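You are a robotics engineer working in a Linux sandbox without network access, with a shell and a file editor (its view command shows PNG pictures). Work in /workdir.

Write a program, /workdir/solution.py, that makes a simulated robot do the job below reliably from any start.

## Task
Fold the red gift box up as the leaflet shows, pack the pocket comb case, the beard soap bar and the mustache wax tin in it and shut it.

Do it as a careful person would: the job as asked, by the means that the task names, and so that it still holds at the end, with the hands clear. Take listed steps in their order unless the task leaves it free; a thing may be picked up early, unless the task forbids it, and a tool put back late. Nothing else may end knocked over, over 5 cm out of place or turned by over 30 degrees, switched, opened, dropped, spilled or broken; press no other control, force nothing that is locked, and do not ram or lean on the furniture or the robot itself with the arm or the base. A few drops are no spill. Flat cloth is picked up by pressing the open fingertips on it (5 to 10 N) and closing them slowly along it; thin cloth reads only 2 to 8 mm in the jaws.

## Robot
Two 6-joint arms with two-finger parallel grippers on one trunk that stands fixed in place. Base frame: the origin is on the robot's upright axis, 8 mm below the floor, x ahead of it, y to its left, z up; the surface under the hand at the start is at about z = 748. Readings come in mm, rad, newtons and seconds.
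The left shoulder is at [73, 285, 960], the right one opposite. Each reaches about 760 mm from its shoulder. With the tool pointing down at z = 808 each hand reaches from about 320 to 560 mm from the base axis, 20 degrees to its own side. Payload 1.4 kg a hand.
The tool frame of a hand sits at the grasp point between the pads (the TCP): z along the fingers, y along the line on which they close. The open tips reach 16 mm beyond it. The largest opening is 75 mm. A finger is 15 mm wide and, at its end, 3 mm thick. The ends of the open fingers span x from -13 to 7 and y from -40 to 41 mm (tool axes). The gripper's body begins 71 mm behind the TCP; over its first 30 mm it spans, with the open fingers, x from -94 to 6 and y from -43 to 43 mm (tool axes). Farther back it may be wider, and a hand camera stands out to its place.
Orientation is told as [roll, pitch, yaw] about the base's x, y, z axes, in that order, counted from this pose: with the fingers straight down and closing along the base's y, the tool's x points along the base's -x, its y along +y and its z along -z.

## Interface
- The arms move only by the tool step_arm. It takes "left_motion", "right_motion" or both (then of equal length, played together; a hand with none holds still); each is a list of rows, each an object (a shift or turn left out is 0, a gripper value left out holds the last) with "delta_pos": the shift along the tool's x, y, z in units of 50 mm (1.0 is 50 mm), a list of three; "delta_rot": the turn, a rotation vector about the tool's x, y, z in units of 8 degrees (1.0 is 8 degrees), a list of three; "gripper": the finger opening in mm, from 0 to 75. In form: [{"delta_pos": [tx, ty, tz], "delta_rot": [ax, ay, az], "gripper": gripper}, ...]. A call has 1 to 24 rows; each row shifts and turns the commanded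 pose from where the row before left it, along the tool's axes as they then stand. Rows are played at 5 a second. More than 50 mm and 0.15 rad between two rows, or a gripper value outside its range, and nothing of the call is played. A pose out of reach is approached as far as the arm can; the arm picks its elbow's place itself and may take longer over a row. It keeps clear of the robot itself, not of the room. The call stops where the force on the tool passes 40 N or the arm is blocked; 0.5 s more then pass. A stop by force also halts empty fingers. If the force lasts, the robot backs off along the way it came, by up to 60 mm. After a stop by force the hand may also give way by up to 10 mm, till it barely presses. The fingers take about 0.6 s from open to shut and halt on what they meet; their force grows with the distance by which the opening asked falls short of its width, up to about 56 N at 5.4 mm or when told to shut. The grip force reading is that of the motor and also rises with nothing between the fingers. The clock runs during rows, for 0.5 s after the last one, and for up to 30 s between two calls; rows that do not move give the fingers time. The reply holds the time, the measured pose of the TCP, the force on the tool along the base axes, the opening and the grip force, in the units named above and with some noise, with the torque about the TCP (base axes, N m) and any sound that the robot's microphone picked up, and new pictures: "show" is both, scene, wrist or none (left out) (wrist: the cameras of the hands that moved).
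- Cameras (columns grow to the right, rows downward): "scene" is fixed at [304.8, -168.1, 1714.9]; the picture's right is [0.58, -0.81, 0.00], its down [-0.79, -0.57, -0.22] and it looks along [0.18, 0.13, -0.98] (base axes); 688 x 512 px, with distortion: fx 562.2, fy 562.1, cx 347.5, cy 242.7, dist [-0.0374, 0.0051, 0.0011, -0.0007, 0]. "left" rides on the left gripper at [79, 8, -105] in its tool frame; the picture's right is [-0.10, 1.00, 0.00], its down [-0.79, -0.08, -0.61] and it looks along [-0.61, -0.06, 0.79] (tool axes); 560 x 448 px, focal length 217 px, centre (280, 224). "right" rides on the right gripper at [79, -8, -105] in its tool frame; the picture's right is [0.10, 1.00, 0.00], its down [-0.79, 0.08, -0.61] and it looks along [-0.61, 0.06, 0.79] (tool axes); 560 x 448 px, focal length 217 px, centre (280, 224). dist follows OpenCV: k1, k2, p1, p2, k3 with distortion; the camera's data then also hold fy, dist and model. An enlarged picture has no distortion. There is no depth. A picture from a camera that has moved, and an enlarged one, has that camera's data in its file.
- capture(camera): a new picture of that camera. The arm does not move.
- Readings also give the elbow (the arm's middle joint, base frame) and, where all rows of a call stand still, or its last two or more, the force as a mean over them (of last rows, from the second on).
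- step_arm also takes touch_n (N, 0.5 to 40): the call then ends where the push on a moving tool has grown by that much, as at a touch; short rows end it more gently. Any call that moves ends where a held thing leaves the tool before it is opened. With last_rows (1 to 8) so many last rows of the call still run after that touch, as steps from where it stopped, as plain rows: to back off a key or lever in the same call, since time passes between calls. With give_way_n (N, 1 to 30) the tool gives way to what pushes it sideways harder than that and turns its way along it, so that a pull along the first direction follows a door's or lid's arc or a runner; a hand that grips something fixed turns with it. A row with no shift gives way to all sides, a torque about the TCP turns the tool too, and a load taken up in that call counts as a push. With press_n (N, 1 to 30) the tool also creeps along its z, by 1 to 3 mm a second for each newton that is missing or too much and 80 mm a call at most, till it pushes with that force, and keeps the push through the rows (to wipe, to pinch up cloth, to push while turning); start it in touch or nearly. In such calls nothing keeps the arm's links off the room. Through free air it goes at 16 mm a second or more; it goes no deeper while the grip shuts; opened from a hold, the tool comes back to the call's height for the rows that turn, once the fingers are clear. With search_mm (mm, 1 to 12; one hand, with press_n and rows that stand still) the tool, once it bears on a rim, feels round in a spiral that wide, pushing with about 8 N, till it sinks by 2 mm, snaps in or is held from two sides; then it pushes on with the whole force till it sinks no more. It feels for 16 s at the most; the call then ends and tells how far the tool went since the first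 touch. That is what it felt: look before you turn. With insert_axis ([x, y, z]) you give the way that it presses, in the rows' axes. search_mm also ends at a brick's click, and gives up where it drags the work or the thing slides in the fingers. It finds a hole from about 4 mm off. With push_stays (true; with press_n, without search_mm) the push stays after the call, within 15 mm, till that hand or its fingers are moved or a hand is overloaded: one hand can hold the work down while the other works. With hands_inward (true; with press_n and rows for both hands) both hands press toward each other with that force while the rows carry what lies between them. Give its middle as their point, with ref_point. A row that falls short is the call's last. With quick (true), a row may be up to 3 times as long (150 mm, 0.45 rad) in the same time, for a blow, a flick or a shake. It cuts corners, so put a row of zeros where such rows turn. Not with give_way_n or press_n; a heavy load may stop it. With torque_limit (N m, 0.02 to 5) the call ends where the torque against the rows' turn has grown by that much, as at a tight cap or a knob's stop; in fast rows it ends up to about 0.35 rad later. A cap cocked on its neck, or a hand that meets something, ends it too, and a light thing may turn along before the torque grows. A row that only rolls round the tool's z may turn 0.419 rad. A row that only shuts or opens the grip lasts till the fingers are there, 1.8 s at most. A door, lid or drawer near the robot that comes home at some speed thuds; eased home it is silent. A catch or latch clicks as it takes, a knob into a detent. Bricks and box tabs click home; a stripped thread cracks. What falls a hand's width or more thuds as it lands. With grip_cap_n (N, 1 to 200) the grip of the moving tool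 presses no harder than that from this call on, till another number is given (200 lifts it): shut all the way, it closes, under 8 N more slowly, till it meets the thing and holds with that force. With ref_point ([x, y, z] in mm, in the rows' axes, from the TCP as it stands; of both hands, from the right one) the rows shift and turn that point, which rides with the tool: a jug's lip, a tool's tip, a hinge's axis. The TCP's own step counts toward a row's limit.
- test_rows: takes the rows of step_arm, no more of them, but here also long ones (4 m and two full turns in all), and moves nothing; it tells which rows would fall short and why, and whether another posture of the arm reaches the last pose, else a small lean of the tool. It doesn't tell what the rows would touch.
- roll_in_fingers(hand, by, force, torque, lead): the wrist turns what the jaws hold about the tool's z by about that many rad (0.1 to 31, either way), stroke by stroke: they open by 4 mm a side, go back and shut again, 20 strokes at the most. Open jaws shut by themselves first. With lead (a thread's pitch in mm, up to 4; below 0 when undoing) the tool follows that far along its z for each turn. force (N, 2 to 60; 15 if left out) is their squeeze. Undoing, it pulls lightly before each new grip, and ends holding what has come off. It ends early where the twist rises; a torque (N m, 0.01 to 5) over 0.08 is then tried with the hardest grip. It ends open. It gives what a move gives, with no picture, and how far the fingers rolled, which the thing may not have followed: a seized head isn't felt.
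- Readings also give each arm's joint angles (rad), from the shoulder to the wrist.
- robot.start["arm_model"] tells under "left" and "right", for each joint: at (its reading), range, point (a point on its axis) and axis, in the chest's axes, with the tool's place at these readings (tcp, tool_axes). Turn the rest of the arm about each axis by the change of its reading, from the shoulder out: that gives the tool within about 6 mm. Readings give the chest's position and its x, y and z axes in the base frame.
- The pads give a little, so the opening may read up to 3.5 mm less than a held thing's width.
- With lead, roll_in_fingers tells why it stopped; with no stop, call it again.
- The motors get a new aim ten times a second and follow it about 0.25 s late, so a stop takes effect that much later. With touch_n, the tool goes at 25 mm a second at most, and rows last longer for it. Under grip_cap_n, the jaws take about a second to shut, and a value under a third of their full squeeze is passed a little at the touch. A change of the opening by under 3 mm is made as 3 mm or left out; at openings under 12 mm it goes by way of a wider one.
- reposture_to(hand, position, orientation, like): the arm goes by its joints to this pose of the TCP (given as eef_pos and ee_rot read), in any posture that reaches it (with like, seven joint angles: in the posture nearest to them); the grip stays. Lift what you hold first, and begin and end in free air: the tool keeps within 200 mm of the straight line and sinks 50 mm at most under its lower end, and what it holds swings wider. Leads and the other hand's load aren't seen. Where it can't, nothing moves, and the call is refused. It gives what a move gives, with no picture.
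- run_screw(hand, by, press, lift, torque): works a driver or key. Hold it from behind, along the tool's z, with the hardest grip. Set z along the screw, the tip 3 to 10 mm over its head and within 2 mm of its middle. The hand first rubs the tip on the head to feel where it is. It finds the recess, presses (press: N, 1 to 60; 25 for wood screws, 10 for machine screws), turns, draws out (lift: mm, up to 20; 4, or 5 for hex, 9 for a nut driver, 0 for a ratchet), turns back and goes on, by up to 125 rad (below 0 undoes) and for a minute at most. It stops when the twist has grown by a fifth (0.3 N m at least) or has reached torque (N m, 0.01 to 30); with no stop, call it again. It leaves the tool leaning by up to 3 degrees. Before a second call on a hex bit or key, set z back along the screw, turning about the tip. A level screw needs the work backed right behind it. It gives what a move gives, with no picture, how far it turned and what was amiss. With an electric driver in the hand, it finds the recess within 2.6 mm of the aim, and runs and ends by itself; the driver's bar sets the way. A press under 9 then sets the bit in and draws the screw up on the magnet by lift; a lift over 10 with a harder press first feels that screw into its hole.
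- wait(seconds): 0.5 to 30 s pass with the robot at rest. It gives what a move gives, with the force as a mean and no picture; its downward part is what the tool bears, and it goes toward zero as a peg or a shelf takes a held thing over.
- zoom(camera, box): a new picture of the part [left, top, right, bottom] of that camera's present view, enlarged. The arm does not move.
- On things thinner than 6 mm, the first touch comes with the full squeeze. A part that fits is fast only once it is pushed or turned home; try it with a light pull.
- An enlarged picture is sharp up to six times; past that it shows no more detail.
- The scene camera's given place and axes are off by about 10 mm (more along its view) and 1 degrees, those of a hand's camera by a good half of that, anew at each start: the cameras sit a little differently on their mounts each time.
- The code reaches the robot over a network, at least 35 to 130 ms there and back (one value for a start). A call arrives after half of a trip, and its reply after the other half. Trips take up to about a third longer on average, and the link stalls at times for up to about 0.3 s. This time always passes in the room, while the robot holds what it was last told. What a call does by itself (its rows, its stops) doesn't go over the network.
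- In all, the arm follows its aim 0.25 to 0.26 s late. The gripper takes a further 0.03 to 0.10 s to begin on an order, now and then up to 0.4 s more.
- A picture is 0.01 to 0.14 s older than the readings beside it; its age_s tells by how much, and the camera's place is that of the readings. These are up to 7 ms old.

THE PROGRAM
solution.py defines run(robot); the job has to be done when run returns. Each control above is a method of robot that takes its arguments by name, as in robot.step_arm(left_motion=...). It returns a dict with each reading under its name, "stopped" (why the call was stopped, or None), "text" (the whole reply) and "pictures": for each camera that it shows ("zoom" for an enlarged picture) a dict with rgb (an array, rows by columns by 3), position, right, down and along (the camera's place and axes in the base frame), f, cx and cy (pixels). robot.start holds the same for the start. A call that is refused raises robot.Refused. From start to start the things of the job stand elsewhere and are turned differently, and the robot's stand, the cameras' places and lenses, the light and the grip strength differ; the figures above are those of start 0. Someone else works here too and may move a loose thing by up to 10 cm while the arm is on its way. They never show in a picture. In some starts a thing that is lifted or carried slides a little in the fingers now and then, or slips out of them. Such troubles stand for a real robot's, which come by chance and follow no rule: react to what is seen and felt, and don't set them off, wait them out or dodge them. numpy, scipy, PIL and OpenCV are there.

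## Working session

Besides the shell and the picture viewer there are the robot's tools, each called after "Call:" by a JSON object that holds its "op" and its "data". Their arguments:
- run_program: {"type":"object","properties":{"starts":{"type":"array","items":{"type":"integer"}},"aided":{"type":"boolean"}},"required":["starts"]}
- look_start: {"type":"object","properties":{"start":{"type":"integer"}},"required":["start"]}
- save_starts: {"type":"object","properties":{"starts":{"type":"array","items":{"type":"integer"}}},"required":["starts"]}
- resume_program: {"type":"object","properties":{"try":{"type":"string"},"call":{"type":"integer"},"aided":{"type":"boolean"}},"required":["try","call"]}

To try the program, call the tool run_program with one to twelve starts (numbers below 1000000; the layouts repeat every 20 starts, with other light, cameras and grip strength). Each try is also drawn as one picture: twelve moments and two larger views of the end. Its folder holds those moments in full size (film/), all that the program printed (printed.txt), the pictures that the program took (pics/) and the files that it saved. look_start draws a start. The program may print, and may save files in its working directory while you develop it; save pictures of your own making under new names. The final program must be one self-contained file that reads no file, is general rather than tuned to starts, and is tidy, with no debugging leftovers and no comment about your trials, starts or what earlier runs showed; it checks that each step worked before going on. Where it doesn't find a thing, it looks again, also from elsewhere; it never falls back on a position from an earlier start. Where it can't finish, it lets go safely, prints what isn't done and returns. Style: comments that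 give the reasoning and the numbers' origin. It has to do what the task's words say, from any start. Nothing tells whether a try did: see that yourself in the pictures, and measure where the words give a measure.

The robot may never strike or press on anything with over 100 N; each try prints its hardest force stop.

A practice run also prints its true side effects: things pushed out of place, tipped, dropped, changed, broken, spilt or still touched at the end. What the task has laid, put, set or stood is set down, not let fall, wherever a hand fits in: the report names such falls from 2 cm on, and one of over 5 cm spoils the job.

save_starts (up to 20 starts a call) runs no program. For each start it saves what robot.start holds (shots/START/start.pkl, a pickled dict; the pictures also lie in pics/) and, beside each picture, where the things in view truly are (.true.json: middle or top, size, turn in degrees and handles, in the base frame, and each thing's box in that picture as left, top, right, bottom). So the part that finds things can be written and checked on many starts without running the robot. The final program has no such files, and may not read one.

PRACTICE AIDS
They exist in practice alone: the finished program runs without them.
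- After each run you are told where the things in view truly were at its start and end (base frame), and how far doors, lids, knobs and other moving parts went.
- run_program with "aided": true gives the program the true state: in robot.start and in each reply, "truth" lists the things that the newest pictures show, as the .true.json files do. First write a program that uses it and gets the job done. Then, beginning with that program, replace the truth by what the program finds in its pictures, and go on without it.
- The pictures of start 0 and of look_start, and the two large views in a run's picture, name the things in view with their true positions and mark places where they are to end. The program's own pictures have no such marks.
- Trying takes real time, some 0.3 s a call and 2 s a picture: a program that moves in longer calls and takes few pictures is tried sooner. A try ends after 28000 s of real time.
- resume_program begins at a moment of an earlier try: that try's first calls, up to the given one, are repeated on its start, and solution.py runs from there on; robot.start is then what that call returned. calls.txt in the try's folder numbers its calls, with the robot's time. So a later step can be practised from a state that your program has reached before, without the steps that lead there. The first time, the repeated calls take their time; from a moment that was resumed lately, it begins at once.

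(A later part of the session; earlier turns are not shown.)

```bash
cd /workdir/src && cat p7_pack.py p8_job.py
```

```text
# ---------------------------------------------------------------------------- carrying

def hand_corners(jaws):
    """The corners of a hand, from its fingertips: fingers, body, camera and wrist."""
    return np.array([(x, side * y, z) for side in (-1, 1) for x, y, z in (
        (7, jaws / 2 + 3, 0), (-90, jaws / 2 + 29, -73), (7, jaws / 2 + 29, -73), (-93, 43, -108),
        (102, 21, -115), (102, 21, -143), (-84, 40, -200))])


class Packer(Folder):
    """Sliding the blank about, and picking up and setting down the three things."""

    def edges(self):
        """Points along the edges of all panels as they are folded now, in the box frame."""
        return Measurement.place(sheet_poses(self.folds), EDGE_SHEET, EDGE)

    def course(self, goal, most_travel=np.inf, most_turn=180):
        """Poses of the box on its way toward the goal; it gives way to the leaflet."""
        pivot = np.array([0, 49., 0])       # the middle of the smallest circle round the blank
        turn = np.clip(yaw_of(inv(self.box) @ goal), -most_turn, most_turn)
        start = apply(self.box, pivot)
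        travel = apply(goal, pivot) - start
        travel = unit(travel) * min(norm(travel), most_travel)
        course, edges = [self.box], self.edges()
        for part in np.linspace(0, 1, 7)[1:]:
            T = level(*(start + part * travel), yaw_of(self.box) + part * turn) @ shift(*-pivot)
            while leaflet_room(self.leaflet, apply(T, edges)) < 6:
                T = shift(-2, 0, 0) @ T
            course.append(T)
        return course

    def drag(self, goal):
        """One stroke of sliding and turning the box toward the goal, with both hands pressing on it."""
        course, plans = self.course(goal, 140, 40), {}
        if self.folding:
            for hand in HANDS:
                self.hold_any_side(hand)
                plans[hand] = [self.own(hand, self.world(hand, self.here(hand), T).pose) for T in course]
        else:
            spots = np.array([(u, v, 4) for u in range(-190, 191, 10) for v in range(-100, 270, 10)
                              if within(OUTLINE, (u, v)) > 16 and (v < 110 or abs(u) < 50)])
            tracks = np.stack([apply(T, spots) for T in course], 1)
            overhang = [min(within(self.table, point) for point in track[::3]) < 12 for track in tracks]
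            middle = apply(course[3], (0, 49, 0))
            for hand, side in zip(HANDS, (1, -1)):
                handy = (np.clip(middle[0], 340, 400), middle[1] + 160 * side, middle[2])
                track = tracks[np.where(overhang, np.inf, (norm(tracks - handy, axis=2) ** 2).sum(1)).argmin()]
                R = self.world(hand, aim((0, 0, 0), facing(340, 20, 350)), level(0, 0, 0, -90)).pose[:3, :3]
                plans[hand] = [self.own(hand, pose(R, point), 0) for point in track]
            self.swing({hand: beside(plans[hand][0], z=45) for hand in HANDS})
            self.go('left', beside(plans['left'][0], z=6), other=[beside(plans['right'][0], z=6)], step=12, exact=True)
        self.go('left', *self.rubbing(plans['left'], 8, .5), other=self.rubbing(plans['right'], 8, .5), step=40)
        self.box = course[-1]
        self.go('left', beside(self.here('left'), z=25), other=[beside(self.here('right'), z=25)], step=10)

    @staticmethod
    def rubbing(track, force, friction):
        """Press down, follow the track in short rows while leaning against the table's friction, and let up."""
        down = np.array([0., 0, -force])
        aims = [track[0]._replace(force=down)] * 2
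        for a, b in zip(track, track[1:]):
            pull = friction * force * unit((b.pose - a.pose)[:3, 3])
            aims += [Aim(between(a.pose, b.pose, part), down + pull, None) for part in (1 / 3, 2 / 3, 1)]
        return aims + [aims[-1]] * 2 + [track[-1]._replace(force=down), track[-1]]

    def comfort(self, hand, T, jaws=70):
        """Degrees left to the nearest joint limit at T and above it; below 0 where the hand cannot go."""
        arm, joints, edges = self.arms[hand], [], self.edges()
        card, faces = apply(self.box, edges[edges[:, 2] > 12]), ConvexHull(hand_corners(jaws)).equations
        for place in T, shift(0, 0, 70) @ T:
            corners = apply(place, hand_corners(jaws))
            near_trunk = (corners[:, 0] < 182) & (corners[:, 2] < 885)
            in_card = (apply(inv(place), card) @ faces[:, :3].T + faces[:, 3] < 3).all(1)
            beyond_table = np.abs(corners[:, 1]) > 590      # there may be a wall
            if near_trunk.any() or in_card.any() or beyond_table.any() or leaflet_room(self.leaflet, corners) < 15:
                return -1
            try:
                joints.append(arm.solve(place))
            except Trouble:
                return -1
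        if np.abs(joints[0] - joints[1]).max() > .6:        # the wrist would have to flip over on the way
            return -1
        return np.degrees(np.abs(np.array(joints)[..., None] - arm.chain.limits).min())

    def plan_grip(self, name, place):
        """The fingertips' pose in the thing's frame, or None.  The jaws close across its width, and the
        hand leans toward its camera by an angle that will also suit inside the box."""
        thing, options = THINGS[name], []
        for turn in range(0, 360, 30 if thing.round else 180):
            for rank, lean in enumerate(thing.leans):
                grip = pose(facing(turn, lean), (0, 0, 4 + 6 * cos_sin(lean)[1]))
                margin = self.comfort(thing.hand, place @ grip)
                if margin > 5:
                    options.append((min(margin, 20) - 4 * rank, grip))
        return max(options, key=lambda option: option[0])[1] if options else None

    def shut(self, hand, force):
        """Close the jaws gently, for as long as they still move."""
        arm = self.arms[hand]
        for _ in range(6):
            width = arm.width
            self.play({hand: [arm.goal._replace(jaws=0)] * 4}, grip_cap_n=force)
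            if width - arm.width < 1:
                return

    def pick(self, name):
        """Grip a thing.  Gives its pose and the pose of the fingertips in its frame."""
        thing = THINGS[name]
        hand, place = thing.hand, self.places[name]
        for _ in range(4):
            grip = self.plan_grip(name, place)
            if grip is None:
                self.fetch(name, place)
                raise Trouble(f'the {name} had to be drawn within reach')
            over = self.own(hand, place @ grip, min(75, thing.size[1] + 26))
            self.swing({hand: beside(over, z=70)}, grip_cap_n=200)
            self.go(hand, beside(over, z=32), exact=True)
            before, place = place, fit_thing(self.hand_view(hand, place[:3, 3], 130), name, place)
            if place is None:
                raise Trouble(f'the {name} is no longer where it was')
            if alike(before, place, 12, .2):
                break
            self.go(hand, beside(over, z=70))       # it has been moved meanwhile
        else:
            raise Trouble(f'the {name} does not stay put')
        at = self.own(hand, place @ grip)
        self.go(hand, beside(at, z=22), beside(at, z=8), step=8, exact=True)
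        self.go(hand, at, step=2)
        self.shut(hand, 12)
        self.check_grip(name)
        self.carrying = True
        return place, grip

    def check_grip(self, name):
        if abs(self.arms[THINGS[name].hand].width - THINGS[name].size[1]) > 5:
            raise Trouble(f'the {name} is not in the jaws')

    def let_go(self, name, target, spare):
        """Lower the held thing the last bit, and open the jaws once it rests."""
        hand = THINGS[name].hand
        self.check_grip(name)
        self.go(hand, *[target._replace(force=np.array([0., 0, -2]))] * 2, step=2)
        self.carrying = False
        self.go(hand, *[target._replace(jaws=self.arms[hand].width + spare)] * 4, grip_cap_n=200)
        self.go(hand, beside(target, z=28), step=10)

    def fetch(self, name, place):
        """Slide a thing that cannot be gripped where it lies toward an easier place, under a fingertip."""
        hand, top = THINGS[name].hand, apply(place, (0, 0, THINGS[name].size[2] + 1))
        side = 1 if hand == 'left' else -1
        end = top + 90 * unit((400, side * 380, top[2]) - top)
        postures = [facing(camera, lean, toward) for camera in range(0, 360, 30)
                    for lean, toward in ((0, 0), (20, 180), (35, 180), (20, 90 * side))]
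        R = max(postures, key=lambda R: min(20, *(self.comfort(hand, pose(R, point), 0) for point in (top, end))))
        track = [self.own(hand, pose(R, point), 0) for point in np.linspace(top, end, 5)]
        self.swing({hand: beside(track[0], z=60)})
        self.go(hand, beside(track[0], z=6), step=12, exact=True)
        self.go(hand, *self.rubbing(track, 4, .4), beside(track[-1], z=50))

    def in_the_way(self, name, place):
        """Whether a thing lies on the blank, or where the blank and the hands will sweep the table."""
        outline = apply(place, thing_outline(name))
        return np.abs(outline[:, 1]).min() < 305 or any(
            within(OUTLINE, point) > -25 for T in self.course(level(335, 0, self.box[2, 3], -90))
            for point in apply(inv(T), outline))

    def put_aside(self, name):
        """Set a thing down on bare table at its hand's side, carrying it no higher than it must go."""
        hand, side = THINGS[name].hand, 1 if THINGS[name].hand == 'left' else -1
        others = np.vstack([apply(self.places[n], thing_outline(n)) for n in THINGS if n != name])
        place, grip = self.pick(name)
        options = [level(x, side * y, self.box[2, 3], yaw_of(place) + turn) for x in range(300, 530, 20)
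                   for y in range(340, 500, 20) for turn in range(-90, 91, 30)]
        options.sort(key=lambda T: norm(T[:2, 3] - (420, side * 340)) + .5 * apart(T, place)[0] + 10 * apart(T, place)[1])
        for goal in options:
            outline = apply(goal, thing_outline(name))
            if (norm(outline[:, None] - others, axis=2).min() > 40
                    and not self.in_the_way(name, shift(0, -12 * side, 0) @ goal)
                    and min(within(self.table, point) for point in outline) > 10
                    and self.comfort(hand, goal @ grip) > 8):
                break
        else:
            self.let_go(name, self.own(hand, place @ grip), 15)
            raise Trouble(f'there is no room for the {name}')
        target = self.own(hand, goal @ grip)
        self.go(hand, beside(self.here(hand), z=36), beside(target, z=36), step=15)
        self.go(hand, beside(target, z=10), step=10, exact=True)
        self.let_go(name, target, 15)
        self.go(hand, beside(target, z=70))

    def pack(self, name):
        """Set a thing down in the box, tilted toward the robot so that the hand clears the open lid."""
        thing = THINGS[name]
        hand, (_, grip) = thing.hand, self.pick(name)
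        grip = pose(rz(-yaw_of(grip))) @ grip       # the thing is the same either way round
        target = Aim(thing.berth @ grip, np.zeros(3), None)
        self.go(hand, beside(self.here(hand), z=60), step=15)
        self.swing({hand: beside(target, 190, -40, 78)})
        self.go(hand, beside(target, 0, -30, 78), beside(target, 0, -4, 70), exact=True)
        self.held_view(name)
        self.go(hand, beside(target, z=12), step=10, exact=True)
        self.let_go(name, target, 8)
        if name == 'comb case':
            # The hand does not fit beside the front wall, so the comb is shoved there from the middle.
            def finger(v, z):
                return aim((7, v, z), rx(np.interp(v, (0, 35), (12, 22))) @ facing(0, 15), jaws=0)

            self.go(hand, *[finger(20, 32)] * 4, finger(35, 30), finger(35, 10), step=8, exact=True)
            self.go(hand, finger(2, 10), finger(7, 10), finger(8, 40), step=5)
        self.go(hand, self.here(hand)._replace(jaws=0), beside(target, 0, -4, 70), beside(target, 0, -30, 78))


# ---------------------------------------------------------------------------- the job

class Job(Packer):
    """The order of the steps, each with its check."""

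    def __init__(self, robot):
        super().__init__(robot)
        self.places = {}            # where each thing was last seen
        self.lead = 'right'         # the hand that works behind the box
        self.latched = dict.fromkeys(HANDS, False)

    def back_off(self):
        """After a stop: let go, and draw the hands back along their fingers."""
        self.carrying = False
        for hand in sorted(HANDS, key=lambda h: h in self.way_out):
            here = self.here(hand)
            if hand not in self.way_out and here.pose[2, 3] < 215 and (here.pose[0, 3] < 220 or here.pose[2, 3] < 100):
                loose = here._replace(jaws=min(75, self.arms[hand].width + 10))
                self.go(hand, *[loose] * 3, beside(loose, *(-50 * here.pose[:3, 2] + (0, 0, 15))), step=10, grip_cap_n=200)

    def until(self, what, done, action, hand=None, tries=3, **expected):
        """Do the action, draw back and look, until the check passes.  expected: the folds it should leave."""
        for attempt in range(tries + 1):
            if done():
                return
            if attempt == tries:
                raise Failure(f'could not {what}')
            try:
                action()
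            except Trouble as trouble:
                print(f'{what}: {trouble}')
                self.back_off()
            self.withdraw()
            self.inspect({crease(hand, name): angle for name, angle in expected.items()})

    def bend(self, hand, action, least, tries=3, **expected):
        """Repeat a fold until the first of the named panels keeps at least that angle."""
        name = next(iter(expected))
        self.until(f'fold the {crease(hand, name)}', lambda: self.angle(hand, name) >= least, lambda: action(hand),
                   hand, tries, **expected)

    def slide(self, x, slack=1):
        """Bring the box square before the robot, its middle at that x."""
        goal = level(x, 0, self.box[2, 3], -90)
        self.until('slide the box into place', lambda: alike(self.box, goal, 10 * slack, .05 * slack),
                   lambda: self.drag(goal), tries=14)

    def farthest(self, wanted, points):
        """The x for the box, up to the wanted one, at which those points of its frame clear the leaflet."""
        while leaflet_room(self.leaflet, apply(level(wanted, 0, self.box[2, 3], -90) @ MIRROR[self.lead], points)) < 12:
            wanted -= 2
        return wanted

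    def settle_box(self):
        """Put the box back where the hands work best, if the folding has shoved it away."""
        hands_behind = [(221, 226, 83), (244, 178, 28), (-259, 158, 28)]    # their farthest points
        self.slide(self.farthest(390, np.vstack([self.edges(), hands_behind])), slack=1.8)

    def clear_table(self):
        self.places = {name: self.find(name) for name in THINGS}
        for name in sorted(THINGS, key=lambda n: -abs(self.places[n][1, 3])):
            if self.in_the_way(name, self.places[name]):
                self.until(f'move the {name} aside', lambda: not self.in_the_way(name, self.locate(name)),
                           lambda: self.put_aside(name), tries=6)
        self.withdraw()

    def locate(self, name):
        self.places[name] = self.find(name)
        return self.places[name]

    def lift_back_wall(self):
        if self.leaflet is not None:
            room = {h: leaflet_room(self.leaflet, apply(level(385, 0, self.box[2, 3], -90) @ MIRROR[h], [(232, 280, 86)]))
                    for h in HANDS}
            self.lead = 'right' if room['right'] >= min(0, room['left'] - 15) else 'left'
        self.slide(self.farthest(335, RIM))
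        self.folding = True
        self.lift_wall('back')

    def lift_wall(self, wall):
        def attempt(hand):
            self.bend(hand, lambda h: self.pop_ear(h, wall), 22, tries=6, **{wall + '_ear': 33})
            self.raise_wall(hand, wall)

        self.bend(self.lead, attempt, 28, **{wall: 40, wall + '_ear': 36})
        self.until(f'flatten the {wall} ear', lambda: self.angle(self.lead, wall + '_ear') < 19,
                   lambda: self.flatten_ear(self.lead, wall), self.lead, **{wall + '_ear': 12})

    def lift_front_wall(self):
        self.settle_box()
        self.lift_wall('front')

    def stand_long_walls(self):
        self.bend(self.lead, self.stand_back, 85, back=92, back_ear=-4)
        self.settle_box()
        self.bend(self.lead, self.stand_front, 85, front=91, front_ear=-5)

    def fold_ears(self):
        for hand in self.lead, OTHER[self.lead]:
            self.settle_box()
            self.bend(hand, self.fold_back_ear, 85, back_ear=93)
            self.bend(hand, self.fold_front_ear, 85, front_ear=93)

    def fold_side(self, hand):
        def roll():
            clicks = self.clicks
            try:
                self.roll_side(hand)
            finally:
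                self.latched[hand] = self.clicks > clicks

        self.settle_box()
        self.until(f'lift the {hand} side', lambda: self.side_lift(hand) > 22, lambda: self.pop_side(hand),
                   hand, 5, top=8, inner=24)
        self.bend(hand, self.raise_side, 35, outer=46, top=8, inner=33)
        self.until(f'crease the {hand} side', lambda: self.side_lift(hand) - self.angle(hand, 'outer') > 60,
                   lambda: self.crease_ridge(hand), hand, outer=50, top=50, inner=30)
        self.until(f'latch the {hand} side', lambda: self.latched[hand], roll, hand, outer=90, top=90, inner=90)

    def fold_left_side(self):
        self.fold_side('left')

    def fold_right_side(self):
        self.fold_side('right')

    def is_packed(self, name):
        u, v, _ = np.abs(apply(inv(self.box) @ self.locate(name), thing_outline(name))).max(0)
        return u < 88 and v < 60

    def pack_things(self):
        self.settle_box()
        for name in THINGS:
            self.until(f'pack the {name}', lambda: self.is_packed(name), lambda: self.pack(name), tries=6)

    def fold_flaps(self):
        self.settle_box()
        for hand in HANDS:
            self.bend(hand, self.fold_wing, 85, wing=92)
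        self.bend('right', self.fold_tuck, 68, tuck=77)

    def shut_lid(self):
        self.settle_box()
        self.bend('right', self.lower_lid, 38, lid=48, tuck=77)
        self.bend('right', self.tuck_in, 66, lid=74, tuck=101)
        self.bend('right', self.press_lid, 87, lid=90)

    STEPS = ('calibrate', 'clear_table', 'lift_back_wall', 'lift_front_wall', 'stand_long_walls', 'fold_ears',
             'fold_left_side', 'fold_right_side', 'pack_things', 'fold_flaps', 'shut_lid')


def run(robot):
    job = Job(robot)
    for number, step in enumerate(job.STEPS):
        try:
            getattr(job, step)()
        except (Trouble, Failure) as reason:
            print(f'Stopped: {reason}.  Not done:', ', '.join(job.STEPS[number:]).replace('_', ' '))
            return
    print('The box is folded, packed and shut.')
```

```bash
cd /workdir/src && cat p4b_measure.py p4c_things.py dev.py ed.py
```

```text
# ---------------------------------------------------------------------------- measuring the folds

def chart_blank():
    """A map of the blank's panels (1 mm cells, u and v + 300), and points along the edges of each:
    their place, outward normal and panel, and the panel beyond if the edge is a crease."""
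    chart, edges = np.full((600, 600), -1, np.int32), []
    for kind, part in enumerate(PANELS.values()):
        cv2.fillPoly(chart, [np.int32(np.add(part.outline, 300))], kind)
    for index, (side, name) in enumerate(SHEETS):
        outline = PANELS[name].outline
        for point, normal in zip(*rim_points(np.array(outline + outline[:1]), 7)):
            beyond = apply(MIRROR[side], point + 2 * normal)
            joined = [i for i, (its_side, other) in enumerate(SHEETS)
                      if (name == PANELS[other].parent or other == PANELS[name].parent)
                      and within(PANELS[other].outline, apply(MIRROR[its_side], beyond)) > 0]
            edges.append((point, normal, index, joined[0] if joined else -1))
    return chart, *map(np.array, zip(*edges))


CHART, EDGE, EDGE_NORMAL, EDGE_SHEET, EDGE_BEYOND = chart_blank()
KINDS = np.array([list(PANELS).index(name) for _, name in SHEETS])


class Measurement:
    """Fits the model of the box to several views, the scene camera's first.  A state is the box's shift
    and turn, the fold angles, and a shift in pixels for each further view, whose pose is less sure."""

    def __init__(self, views, box):
        self.views, self.box = views, box
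        # Table, shadow and the card's own tan cut edges are all much less red than its faces.
        self.redness = [np.maximum(view.rgb[..., 0] - 1.4 * view.rgb[..., 1], 0) for view in views]
        self.votes = []
        for view in views:
            red, green, _ = np.moveaxis(view.rgb[::2, ::2], -1, 0)
            self.votes.append(np.interp(red / (green + 2), (1.5, 2.3), (-1, .6)) * np.interp(red, (35, 70), (0, 1)))

    def frame(self, state):
        return self.box @ level(*state[:2], 0, state[2])

    def poses(self, state):
        return self.frame(state) @ sheet_poses(dict(zip(CREASES, state[3:])))

    def project(self, number, state, points):
        return self.views[number].project(points) + (state[len(state) - 2 * number:][:2] if number else 0)

    @staticmethod
    def place(poses, sheets, points):
        return np.einsum('nij,nj->ni', poses[sheets, :3, :3], points) + poses[sheets, :3, 3]

    def contours(self, number, state, poses):
        """The points at which the red of a face should end in that view: their panel, place on it,
        pixel and outward normal."""
        to_sheets = inv(poses)[:, :3]
        eye = to_sheets @ self.views[number].T[:, 3]
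        inside = eye[:, 2] > 1      # which face of each panel is turned to the camera
        ends = (EDGE_BEYOND < 0) | (inside[EDGE_BEYOND] & ~inside[EDGE_SHEET])
        sheets, normals = EDGE_SHEET[ends], EDGE_NORMAL[ends]
        local = EDGE[ends] + np.outer(inside[sheets], (0, 0, 2))
        points = self.place(poses, sheets, local)
        # Follow each point's line of sight to the plane of every panel.
        start = to_sheets[:, :, :3] @ points.T + to_sheets[:, :, 3:]
        ray = (eye[:, :, None] - start) / norm(points - self.views[number].T[:3, 3], axis=1)
        way = (1 - start[:, 2]) / (ray[:, 2] + 1e-9)
        u, v = np.int32(np.clip(start[:, :2] + way[:, None] * ray[:, :2], -300, 299) + 300).swapaxes(0, 1)
        hidden = (way > 3) & (CHART[v, u] == KINDS[:, None]) & (np.arange(len(SHEETS))[:, None] != sheets)
        pixels, along, out = (self.project(number, state, self.place(poses, sheets, local + offset))
                              for offset in (0, normals @ rz(90).T, normals))
        along, out = along - pixels, out - pixels
        shown = (~hidden.any(0) & (norm(along, axis=1) > .3)
                 & (pixels > 8).all(1) & (pixels < np.subtract(self.redness[number].shape[::-1], 8)).all(1))
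        across = unit(along[:, ::-1] * (1, -1))
        across *= np.sign((across * out).sum(1))[:, None]
        return sheets[shown], local[shown], pixels[shown], across[shown]

    def falls(self, number, pixels, normals, reach, spacing):
        """How sharply the red falls off near each pixel (0 to 1), and how far along its normal."""
        steps, span = np.arange(-reach - 2, reach + 2.01, spacing), int(2 / spacing)
        spots = np.float32(pixels[:, None] + normals[:, None] * steps[None, :, None])
        red = cv2.remap(self.redness[number], spots[..., 0], spots[..., 1], cv2.INTER_LINEAR)
        before, after = red[:, :-2 * span], red[:, 2 * span:]
        fall = (before - after) / (before + 20) / (1 + (steps[span:-span] / reach) ** 2)
        around = fall.argmax(1)[:, None] + np.arange(2 * span + 1)
        slope = np.minimum(np.diff(np.take_along_axis(red, around, 1)), 0) ** 2 + 1e-9
        return fall.max(1), (slope * (steps[around[:, 1:]] - spacing / 2)).sum(1) / slope.sum(1)

    def score(self, state):
        """Red under the model's outline and edges along its contours speak for a state."""
        poses, total = self.poses(state), 0
        corners, ends = np.vstack(list(map(apply, poses, CORNERS))), np.cumsum(list(map(len, CORNERS)))
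        for number, votes in enumerate(self.votes):
            mask = np.zeros(votes.shape, np.uint8)
            for outline in np.split(np.int32(np.clip(self.project(number, state, corners), -2000, 2000) * 4), ends[:-1]):
                cv2.fillPoly(mask, [outline], 1, shift=3)
            total += votes[mask > 0].sum() / 30
            _, _, pixels, normals = self.contours(number, state, poses)
            if len(pixels):
                total += (np.minimum(2.5 * self.falls(number, pixels, normals, 4, 1)[0], 1) - .3).sum()
        return total

    def climb(self, state, axes, steps):
        """Walk uphill along those axes of the state, in ever shorter steps."""
        best = self.score(state)
        for step in steps:
            for axis in axes:
                for sign in 1, -1:
                    while (score := self.score(trial := state + sign * step * axis)) > best:
                        best, state = score, trial
        return state

    def refine(self, state, axes, reach):
        """Least squares between the contours and the edges near them.  Also gives the share of them that fit."""
        poses, matches, count = self.poses(state), [], 0
        for number in range(len(self.views)):
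            sheets, local, pixels, normals = self.contours(number, state, poses)
            count += len(pixels)
            if len(pixels):
                fall, offset = self.falls(number, pixels, normals, reach, .5)
                seen, good = pixels + normals * offset[:, None], fall > .2
                matches.append((number, sheets[good], local[good], seen[good], normals[good] / (2 if number else 1)))

        def misfit(trial):
            poses = self.poses(trial)
            return np.concatenate([((self.project(number, trial, self.place(poses, sheets, local)) - seen) * normals).sum(1)
                                   for number, sheets, local, seen, normals in matches] + [(trial - state) / 6])

        trial = state
        J = np.column_stack([misfit(state + step) - misfit(state - step) for step in axes / 2])
        for _ in range(4):
            miss = misfit(trial)
            trust = 1 / (1 + (4 * miss / reach) ** 2)
            trust[-len(state):] = 1
            trial = trial - np.linalg.solve(J.T * trust @ J, J.T @ (trust * miss)) @ axes
        return trial, (np.abs(miss[:-len(state)]) < 1.2).sum() / max(count, 1)

    def fit(self, folds, expected, locked):
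        """The box's pose, its fold angles and the share of its contours that fit.  The search sets out both
        from the last known angles and from the expected ones, and tries each of those creases all round.
        The locked creases, many of them hidden by then, are left as they are."""
        starts = [np.r_[0, 0, 0, [angles[key] for key in CREASES], np.zeros(2 * len(self.views) - 2)]
                  for angles in ([folds, {**folds, **expected}] if expected else [folds])]
        axes = np.eye(len(starts[0]))
        bend = dict(zip(CREASES, axes[3:]))
        free = np.delete(axes, [3 + CREASES.index(key) for key in locked], 0)
        moves = [axes[0], axes[1], axes[2] / 2]
        moves += [bend[key] / lever for key, lever in (('back', 3), ('lid', 2), ('front', 1)) if key not in locked]
        likely = moves + [bend[key] for key in expected]
        state = max((self.climb(start, likely, (12, 6, 6, 3)) for start in starts), key=self.score)
        for axis in map(bend.get, expected):
            state = max([state] + [state + axis * (angle - state @ axis) for angle in range(-15, 116, 5)], key=self.score)
        state = self.climb(state, moves + list(free[3:]), (3,))
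        for reach in 6, 4, 3:
            state, share = self.refine(state, free, reach)
        return self.frame(state), dict(zip(CREASES, state[3:])), share


# ---------------------------------------------------------------------------- finding the things

def white_of(view):
    """The colour of the bare table in a view, which differs from camera to camera."""
    rgb = view.rgb[::4, ::4].reshape(-1, 3)
    grey = rgb[(rgb.max(1) < 1.5 * rgb.min(1)) & (rgb[:, 1] > 75)]
    return np.median(grey, 0) if len(grey) > 100 else np.array([160., 150, 135])


def has_colour(colour, rgb):
    """Where a picture, divided by the table's colour, is tan, green or black."""
    red, green, blue = np.moveaxis(rgb + .03, -1, 0)
    if colour == 'tan':
        return (green > 1.22 * blue) & (red > 1.08 * green) & (red < 1.7 * green) & (green > .25)
    if colour == 'green':
        return (green > 1.2 * red) & (green > 1.12 * blue)
    return (green < .5) & (red < .5) & (red < 1.55 * green) & (green < 1.25 * red) & (green > .04)


def spot_thing(view, name, z):
    """The few most likely poses of a thing on the level z: patches of its colour, shape and size."""
    thing, xs, ys = THINGS[name], np.arange(60, 810, 3.), np.arange(-690, 690, 3.)
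    coloured = np.uint8(has_colour(thing.colour, view.plan(xs, ys, z + .7 * thing.size[2]) / white_of(view)))
    coloured = np.float32(cv2.morphologyEx(coloured, cv2.MORPH_CLOSE, np.ones((3, 3))))
    matches = []
    for yaw in range(0, 1 if thing.round else 180, 10):
        shape = np.zeros((49, 49), 'f')
        cv2.fillPoly(shape, [np.int32(np.round((thing_outline(name) @ rz(yaw).T)[:, :2] / 3 + 24))], 1)
        margin = cv2.dilate(shape, np.ones((9, 9))) - cv2.dilate(shape, np.ones((3, 3)))
        matches.append(cv2.matchTemplate(coloured, shape / shape.sum() - margin / margin.sum(), cv2.TM_CCORR))
    match, guesses = np.max(matches, 0), []
    while match.max() > .45 and len(guesses) < 3:
        i, j = cv2.minMaxLoc(match)[3]
        guesses.append(level(xs[i + 24], ys[j + 24], z, 10 * np.argmax([m[j, i] for m in matches])))
        cv2.circle(match, (i, j), 15, 0, -1)
    return guesses


def fit_thing(view, name, guess):
    """The pose near a guess in which the thing's top has its colour and its silhouette covers most of that
    colour, or None if it is not there.  Its sides may be too dark to tell."""
    thing, foot = THINGS[name], thing_outline(name)
    top = foot + (0, 0, thing.size[2])
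    whole, rgb = np.vstack([foot, top]), view.rgb / white_of(view)
    brush = np.ones((int(7 * view.focal / apart(view.T, guess)[0]) | 1,) * 2)       # 7 mm, to paint out the print
    coloured = cv2.morphologyEx(np.uint8(has_colour(thing.colour, rgb)), cv2.MORPH_CLOSE, brush) > 0
    # Its golden print tells the tin from a deep shadow or a part of the robot.
    gold = has_colour('tan', rgb) & coloured & (thing.colour == 'black')

    def cover(T, points):
        hull = cv2.convexHull(np.int32(np.clip(view.project(apply(T, points)), -2000, 2000) * 8))
        return cv2.fillConvexPoly(np.zeros(gold.shape, np.uint8), hull, 1, shift=3) > 0

    def score(T):
        face = cover(T, top)
        return coloured[cover(T, whole)].sum() - 2 * (~coloured[face]).sum() + 4 * gold[face].sum()

    place = guess
    for step in 4, 2, 1, .4:
        moves = [level(*(sign * step * axis)) for axis in np.eye(4)[[0, 1] if thing.round else [0, 1, 3]] for sign in (1, -1)]
        while score(trial := max((place @ move for move in moves), key=score)) > score(place):
            place = trial
    face, inside = cover(place, top), cover(place, whole)
    around = (cv2.dilate(np.uint8(inside), brush, iterations=3) > 0) & ~inside
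    if not face.any() or not around.any() or coloured[face].mean() < .75 or coloured[around].mean() > .45:
        return None
    return place if thing.colour != 'black' or gold[face].mean() > .015 else None



# ======================= development layer (never part of the final file) =======================
import pickle,builtins,sys,time,traceback
np.set_printoptions(suppress=True,precision=1,linewidth=200)
def print(*a):
    for f in ('o.txt','trace.txt'): builtins.print(*a,file=open(f,'a'))
def trace(*a): builtins.print(*a,file=open('trace.txt','a'))
GEO=pickle.load(open('/workdir/dev/truthgeo.pkl','rb'))[0]
FULL={'comb case':'pocket comb case','soap bar':'beard soap bar','wax tin':'mustache wax tin'}
def short(k): return ''.join({'left':'L','right':'R','front':'f','back':'b','lid':'l','tuck':'tk','front_ear':'fe','back_ear':'be','outer':'o','top':'t','inner':'i','wing':'w'}[w] for w in k.split())
def tkey(n): return n.replace('lid wing','wing').replace('wall top','top').replace(' wall','').replace(' ear','_ear').replace(' flap','')
def tfolds(s):
    T={tkey(n[13:]):t for n,t in s.truth.items() if 'now' in t}; A={n:t['now'] for n,t in T.items()}
    def tilt(n):
        a=s.box[:3,:3].T@T[n]['axis']*(1 if 'left' in n else -1); return np.degrees(np.arctan2(a[2],a[1]))
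    for n in T:
        if 'back_ear' in n: A.setdefault('back',tilt(n))
        if 'front_ear' in n: A.setdefault('front',-tilt(n))
    for n in T:
        if 'wing' in n: A.setdefault('lid',(tilt(n)+90)%360-90-A.get('back',91 if s.folds['back']>60 else s.folds['back']))
    return A
def tbox(s):
    X=[];Y=[];yaw=None
    for n,t in s.truth.items():
        if n=='red gift box': X.append([0,0]);Y.append(t['centre'][:2]); yaw=t['yaw']; s.__dict__.setdefault('tz',t['foot_top_z'][0])
        if n[13:] in ('front wall','back wall','left outer wall','right outer wall'): X.append(GEO[n[13:]+':pivot']);Y.append(t['pivot'][:2])
    if yaw is None: return None
    X=np.array(X);Y=np.array(Y);a=X-X.mean(0);b=Y-Y.mean(0); c,n=cos_sin(yaw)
    R=rz(np.degrees(np.arctan2((a[:,0]*b[:,1]-a[:,1]*b[:,0]).sum()+3000*n,(a*b).sum()+3000*c)))
    return s.G@pose(R,np.r_[Y.mean(0)-R[:2,:2]@X.mean(0),s.tz])
def titem(s,n):
    t=s.truth.get(FULL[n]); return None if t is None else s.G@level(*t['centre'][:2],t['foot_top_z'][0],t['yaw'])
def rel(A,B): D=inv(A)@B; return np.r_[D[:2,3],yaw_of(D)]
class Dev(Job):
    locked=set(); G=np.eye(4); calls=0; truth={}; shown={}; nview=0; tag=''; CHEAT=()
    def call(s,control,**a):
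        r=Job.call(s,control,**a); s.calls+=1; s.reply={k:v for k,v in r.items() if k!='pictures'}
        new={t['name']:t for t in r.get('truth',[])}; s.truth={**s.truth,**new} if control=='zoom' else new
        for l in r['text'].split('\n'):
            if l.startswith(('stopped','heard')) or 'out of reach' in l: (trace if 'held thing' in l and not s.carrying else print)('  !!',s.calls,where(),l[:170].replace('; the commanded pose is now the measured one',''))
        return r
    def state(s,hands):
        B=tbox(s); A=tfolds(s); ch={k:v for k,v in A.items() if abs(v-s.shown.get(k,0))>(.4 if v<6 else 1.5)}; s.shown={**s.shown,**ch}
        trace(s.calls,where(),*['%s%s g%.0f F%s'%(h[0].upper(),s.own(h,s.arms[h].tip()).pose[:3,3],s.arms[h].width,np.int32(np.round((inv(s.box@MIRROR[h]))[:3,:3]@s.reply.get(h+'_wrist_force',(0,0,0))))) for h in hands],
            '' if B is None or np.abs(rel(s.box,B)).max()<1.5 else 'box%s'%rel(s.box,B),*["%s=%.*f"%(short(k),int(abs(v)<6),v) for k,v in sorted(ch.items())],
            *['%s%s t%s'%(n[:4],np.int32(np.round(apply(inv(s.arms[THINGS[n].hand].tip())@s.G,s.truth[FULL[n]]['centre']))),s.truth[FULL[n]].get('tilt')) for n in THINGS if s.carrying and FULL[n] in s.truth and norm(titem(s,n)[:3,3]-s.arms[THINGS[n].hand].tip()[:3,3])<40])
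    SLOW=()
    def go(s,hand,*a,**k):
        if where() in s.SLOW:
            for x in a: Job.go(s,hand,x,**k); s.hand_view(OTHER[hand],s.arms[hand].tip()[:3,3],90); s.hand_view(hand,s.arms[hand].tip()[:3,3],70); s.state([hand])
            raise Failure('slow')
        Job.go(s,hand,*a,**k); s.state([hand]+[OTHER[hand]]*bool(k.get('other')))
    def wait(s,t): Job.wait(s,t); s.state([])
    def log(s,cam,v):
        pic=s.lastpic; pickle.dump(dict(call=s.calls,cam=cam,by=where(),pic={**pic,'rgb':cv2.imencode('.jpg',pic['rgb'],[1,96,cv2.IMWRITE_JPEG_SAMPLING_FACTOR,cv2.IMWRITE_JPEG_SAMPLING_FACTOR_444])[1]},T=v.T,box=s.box,G=s.G,truth=s.truth,tips={h:a.tip() for h,a in s.arms.items()},widths={h:a.width for h,a in s.arms.items()}),open('views.pkl','ab')); return v
    def scene_view(s,*a): return s.log('scene',Job.scene_view(s,*a))
    def hand_view(s,h,*a): return s.log(h,Job.hand_view(s,h,*a))
    def calibrate(s):
        Job.calibrate(s); B=tbox(s)
        if B is not None: s.G=s.box@inv(B)
        print('cal',s.calls,'box',s.box[:3,3],'%.0f'%yaw_of(s.box),'gauge',None if B is None else (s.box-B)[:3,3],'leaflet',None if s.leaflet is None else rel(np.eye(4),s.leaflet))
    def inspect(s,creases):
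        B0,F0=s.box,dict(s.folds); o=''; s.truth={}
        try: Job.inspect(s,creases)
        finally:
            B=tbox(s); A=tfolds(s)
            if B is not None: o='err%s'%rel(B,s.box) if np.abs(rel(B,s.box)).max()>2 else ''
            pickle.dump(dict(call=s.calls,creases=creases,box0=B0,folds0=F0,box=s.box,folds=dict(s.folds),tbox=B,tfolds=A,tag=s.tag,locked=set(s.locked)),open('insp.pkl','ab'))
            print(s.calls,s.tag,*['mv%s'%np.int32(rel(B0,s.box))]*int(np.abs(rel(B0,s.box)).max()>3),*[o]*bool(o),*['sh%.2f'%s.share]*int(s.share<.72),*['%s=%.0f%s'%(short(k),v,'(%.0f)'%A[k] if abs(A.get(k,v)-v)>4 else '') for k,v in sorted(s.folds.items()) if k in creases or (abs(v-F0[k])>6 or abs(A.get(k,v)-v)>8) and k[-3:] not in('top','ner')])
    def find(s,n):
        T=Job.find(s,n); A=titem(s,n); trace('find',n,rel(np.eye(4),T))
        if A is not None and norm((T-A)[:2,3])>5: print('  find err',n,(T-A)[:2,3])
        if s.folds['back']>60 and abs(rel(s.box,T)[0])<100: print('  in',n[:4],np.int32(rel(s.box,T)))
        return T
    def held_view(s,n): s.hand_view(THINGS[n].hand,s.arms[THINGS[n].hand].tip()[:3,3],90)
    def save(s,name):
        d={k:v for k,v in s.__dict__.items() if k not in('robot','views','lastpic')}; d['arms']={h:{**a.__dict__,'goal':tuple(a.goal),'chain':a.chain.__dict__} for h,a in s.arms.items()}; d['way_out']={}
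        pickle.dump(d,open(name+'.pkl','wb')); print('--',name,s.calls)
def where():
    f=sys._getframe(1)
    while f and (f.f_code.co_name in ('call','play','go','wait','state','swing','settle','log','scene_view','hand_view','<listcomp>','<lambda>','enter','leave')): f=f.f_back
    return '%s:%d'%(f.f_code.co_name,f.f_lineno-f.f_code.co_firstlineno) if f else '?'
_vi=View.__init__
def _v(s,p,T): Dev.lastpic=p; _vi(s,p,T)
View.__init__=_v
def _tagged(n):
    f=getattr(Job,n)
    def g(s,*a,**k): s.tag=n+''.join(' '+x[0] for x in a if isinstance(x,str)); return f(s,*a,**k)
    setattr(Dev,n,g)
for _n in 'drag put_aside pack pop_ear raise_wall flatten_ear stand_back stand_front fold_back_ear fold_front_ear pop_side raise_side crease_ridge roll_side fold_wing fold_tuck lower_lid tuck_in press_lid'.split(): _tagged(_n)
def load(robot,f):
    s=Dev.__new__(Dev); s.__dict__=pickle.load(open(f,'rb')); s.robot=robot
    for h,d in list(s.arms.items()):
        a=Arm.__new__(Arm); a.__dict__=d; c=Chain.__new__(Chain); c.__dict__=d['chain']; a.chain=c; a.goal=Waypoint(*a.goal); s.arms[h]=a
    return s
RESUME=UNTIL=None
def run(robot):
    steps=Job.STEPS; t0=time.time()
    if RESUME: s=load(robot,'/workdir/runs/%s/%s.pkl'%RESUME); steps=steps[steps.index(RESUME[1])+1:]
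    else: s=Dev(robot)
    try:
        for step in steps:
            getattr(s,step)(); s.save(step)
            if step==UNTIL: break
        else: print('DONE')
    except (Trouble,Failure) as e: print('FAILED',s.calls,repr(e),[f'{f.name}:{f.lineno}' for f in traceback.extract_tb(e.__traceback__)][1:])
    except Exception: print('CRASH',traceback.format_exc())
    print('real %.0f s'%(time.time()-t0))
def sub(f,a,b):
    s=open(f).read(); assert a in s,(f,a); open(f,'w').write(s.replace(a,b))
def cut(f,a,b,new):
    s=open(f).read(); i=s.index(a); j=s.index(b,i) if b else len(s); open(f,'w').write(s[:i]+new+s[j:])
```

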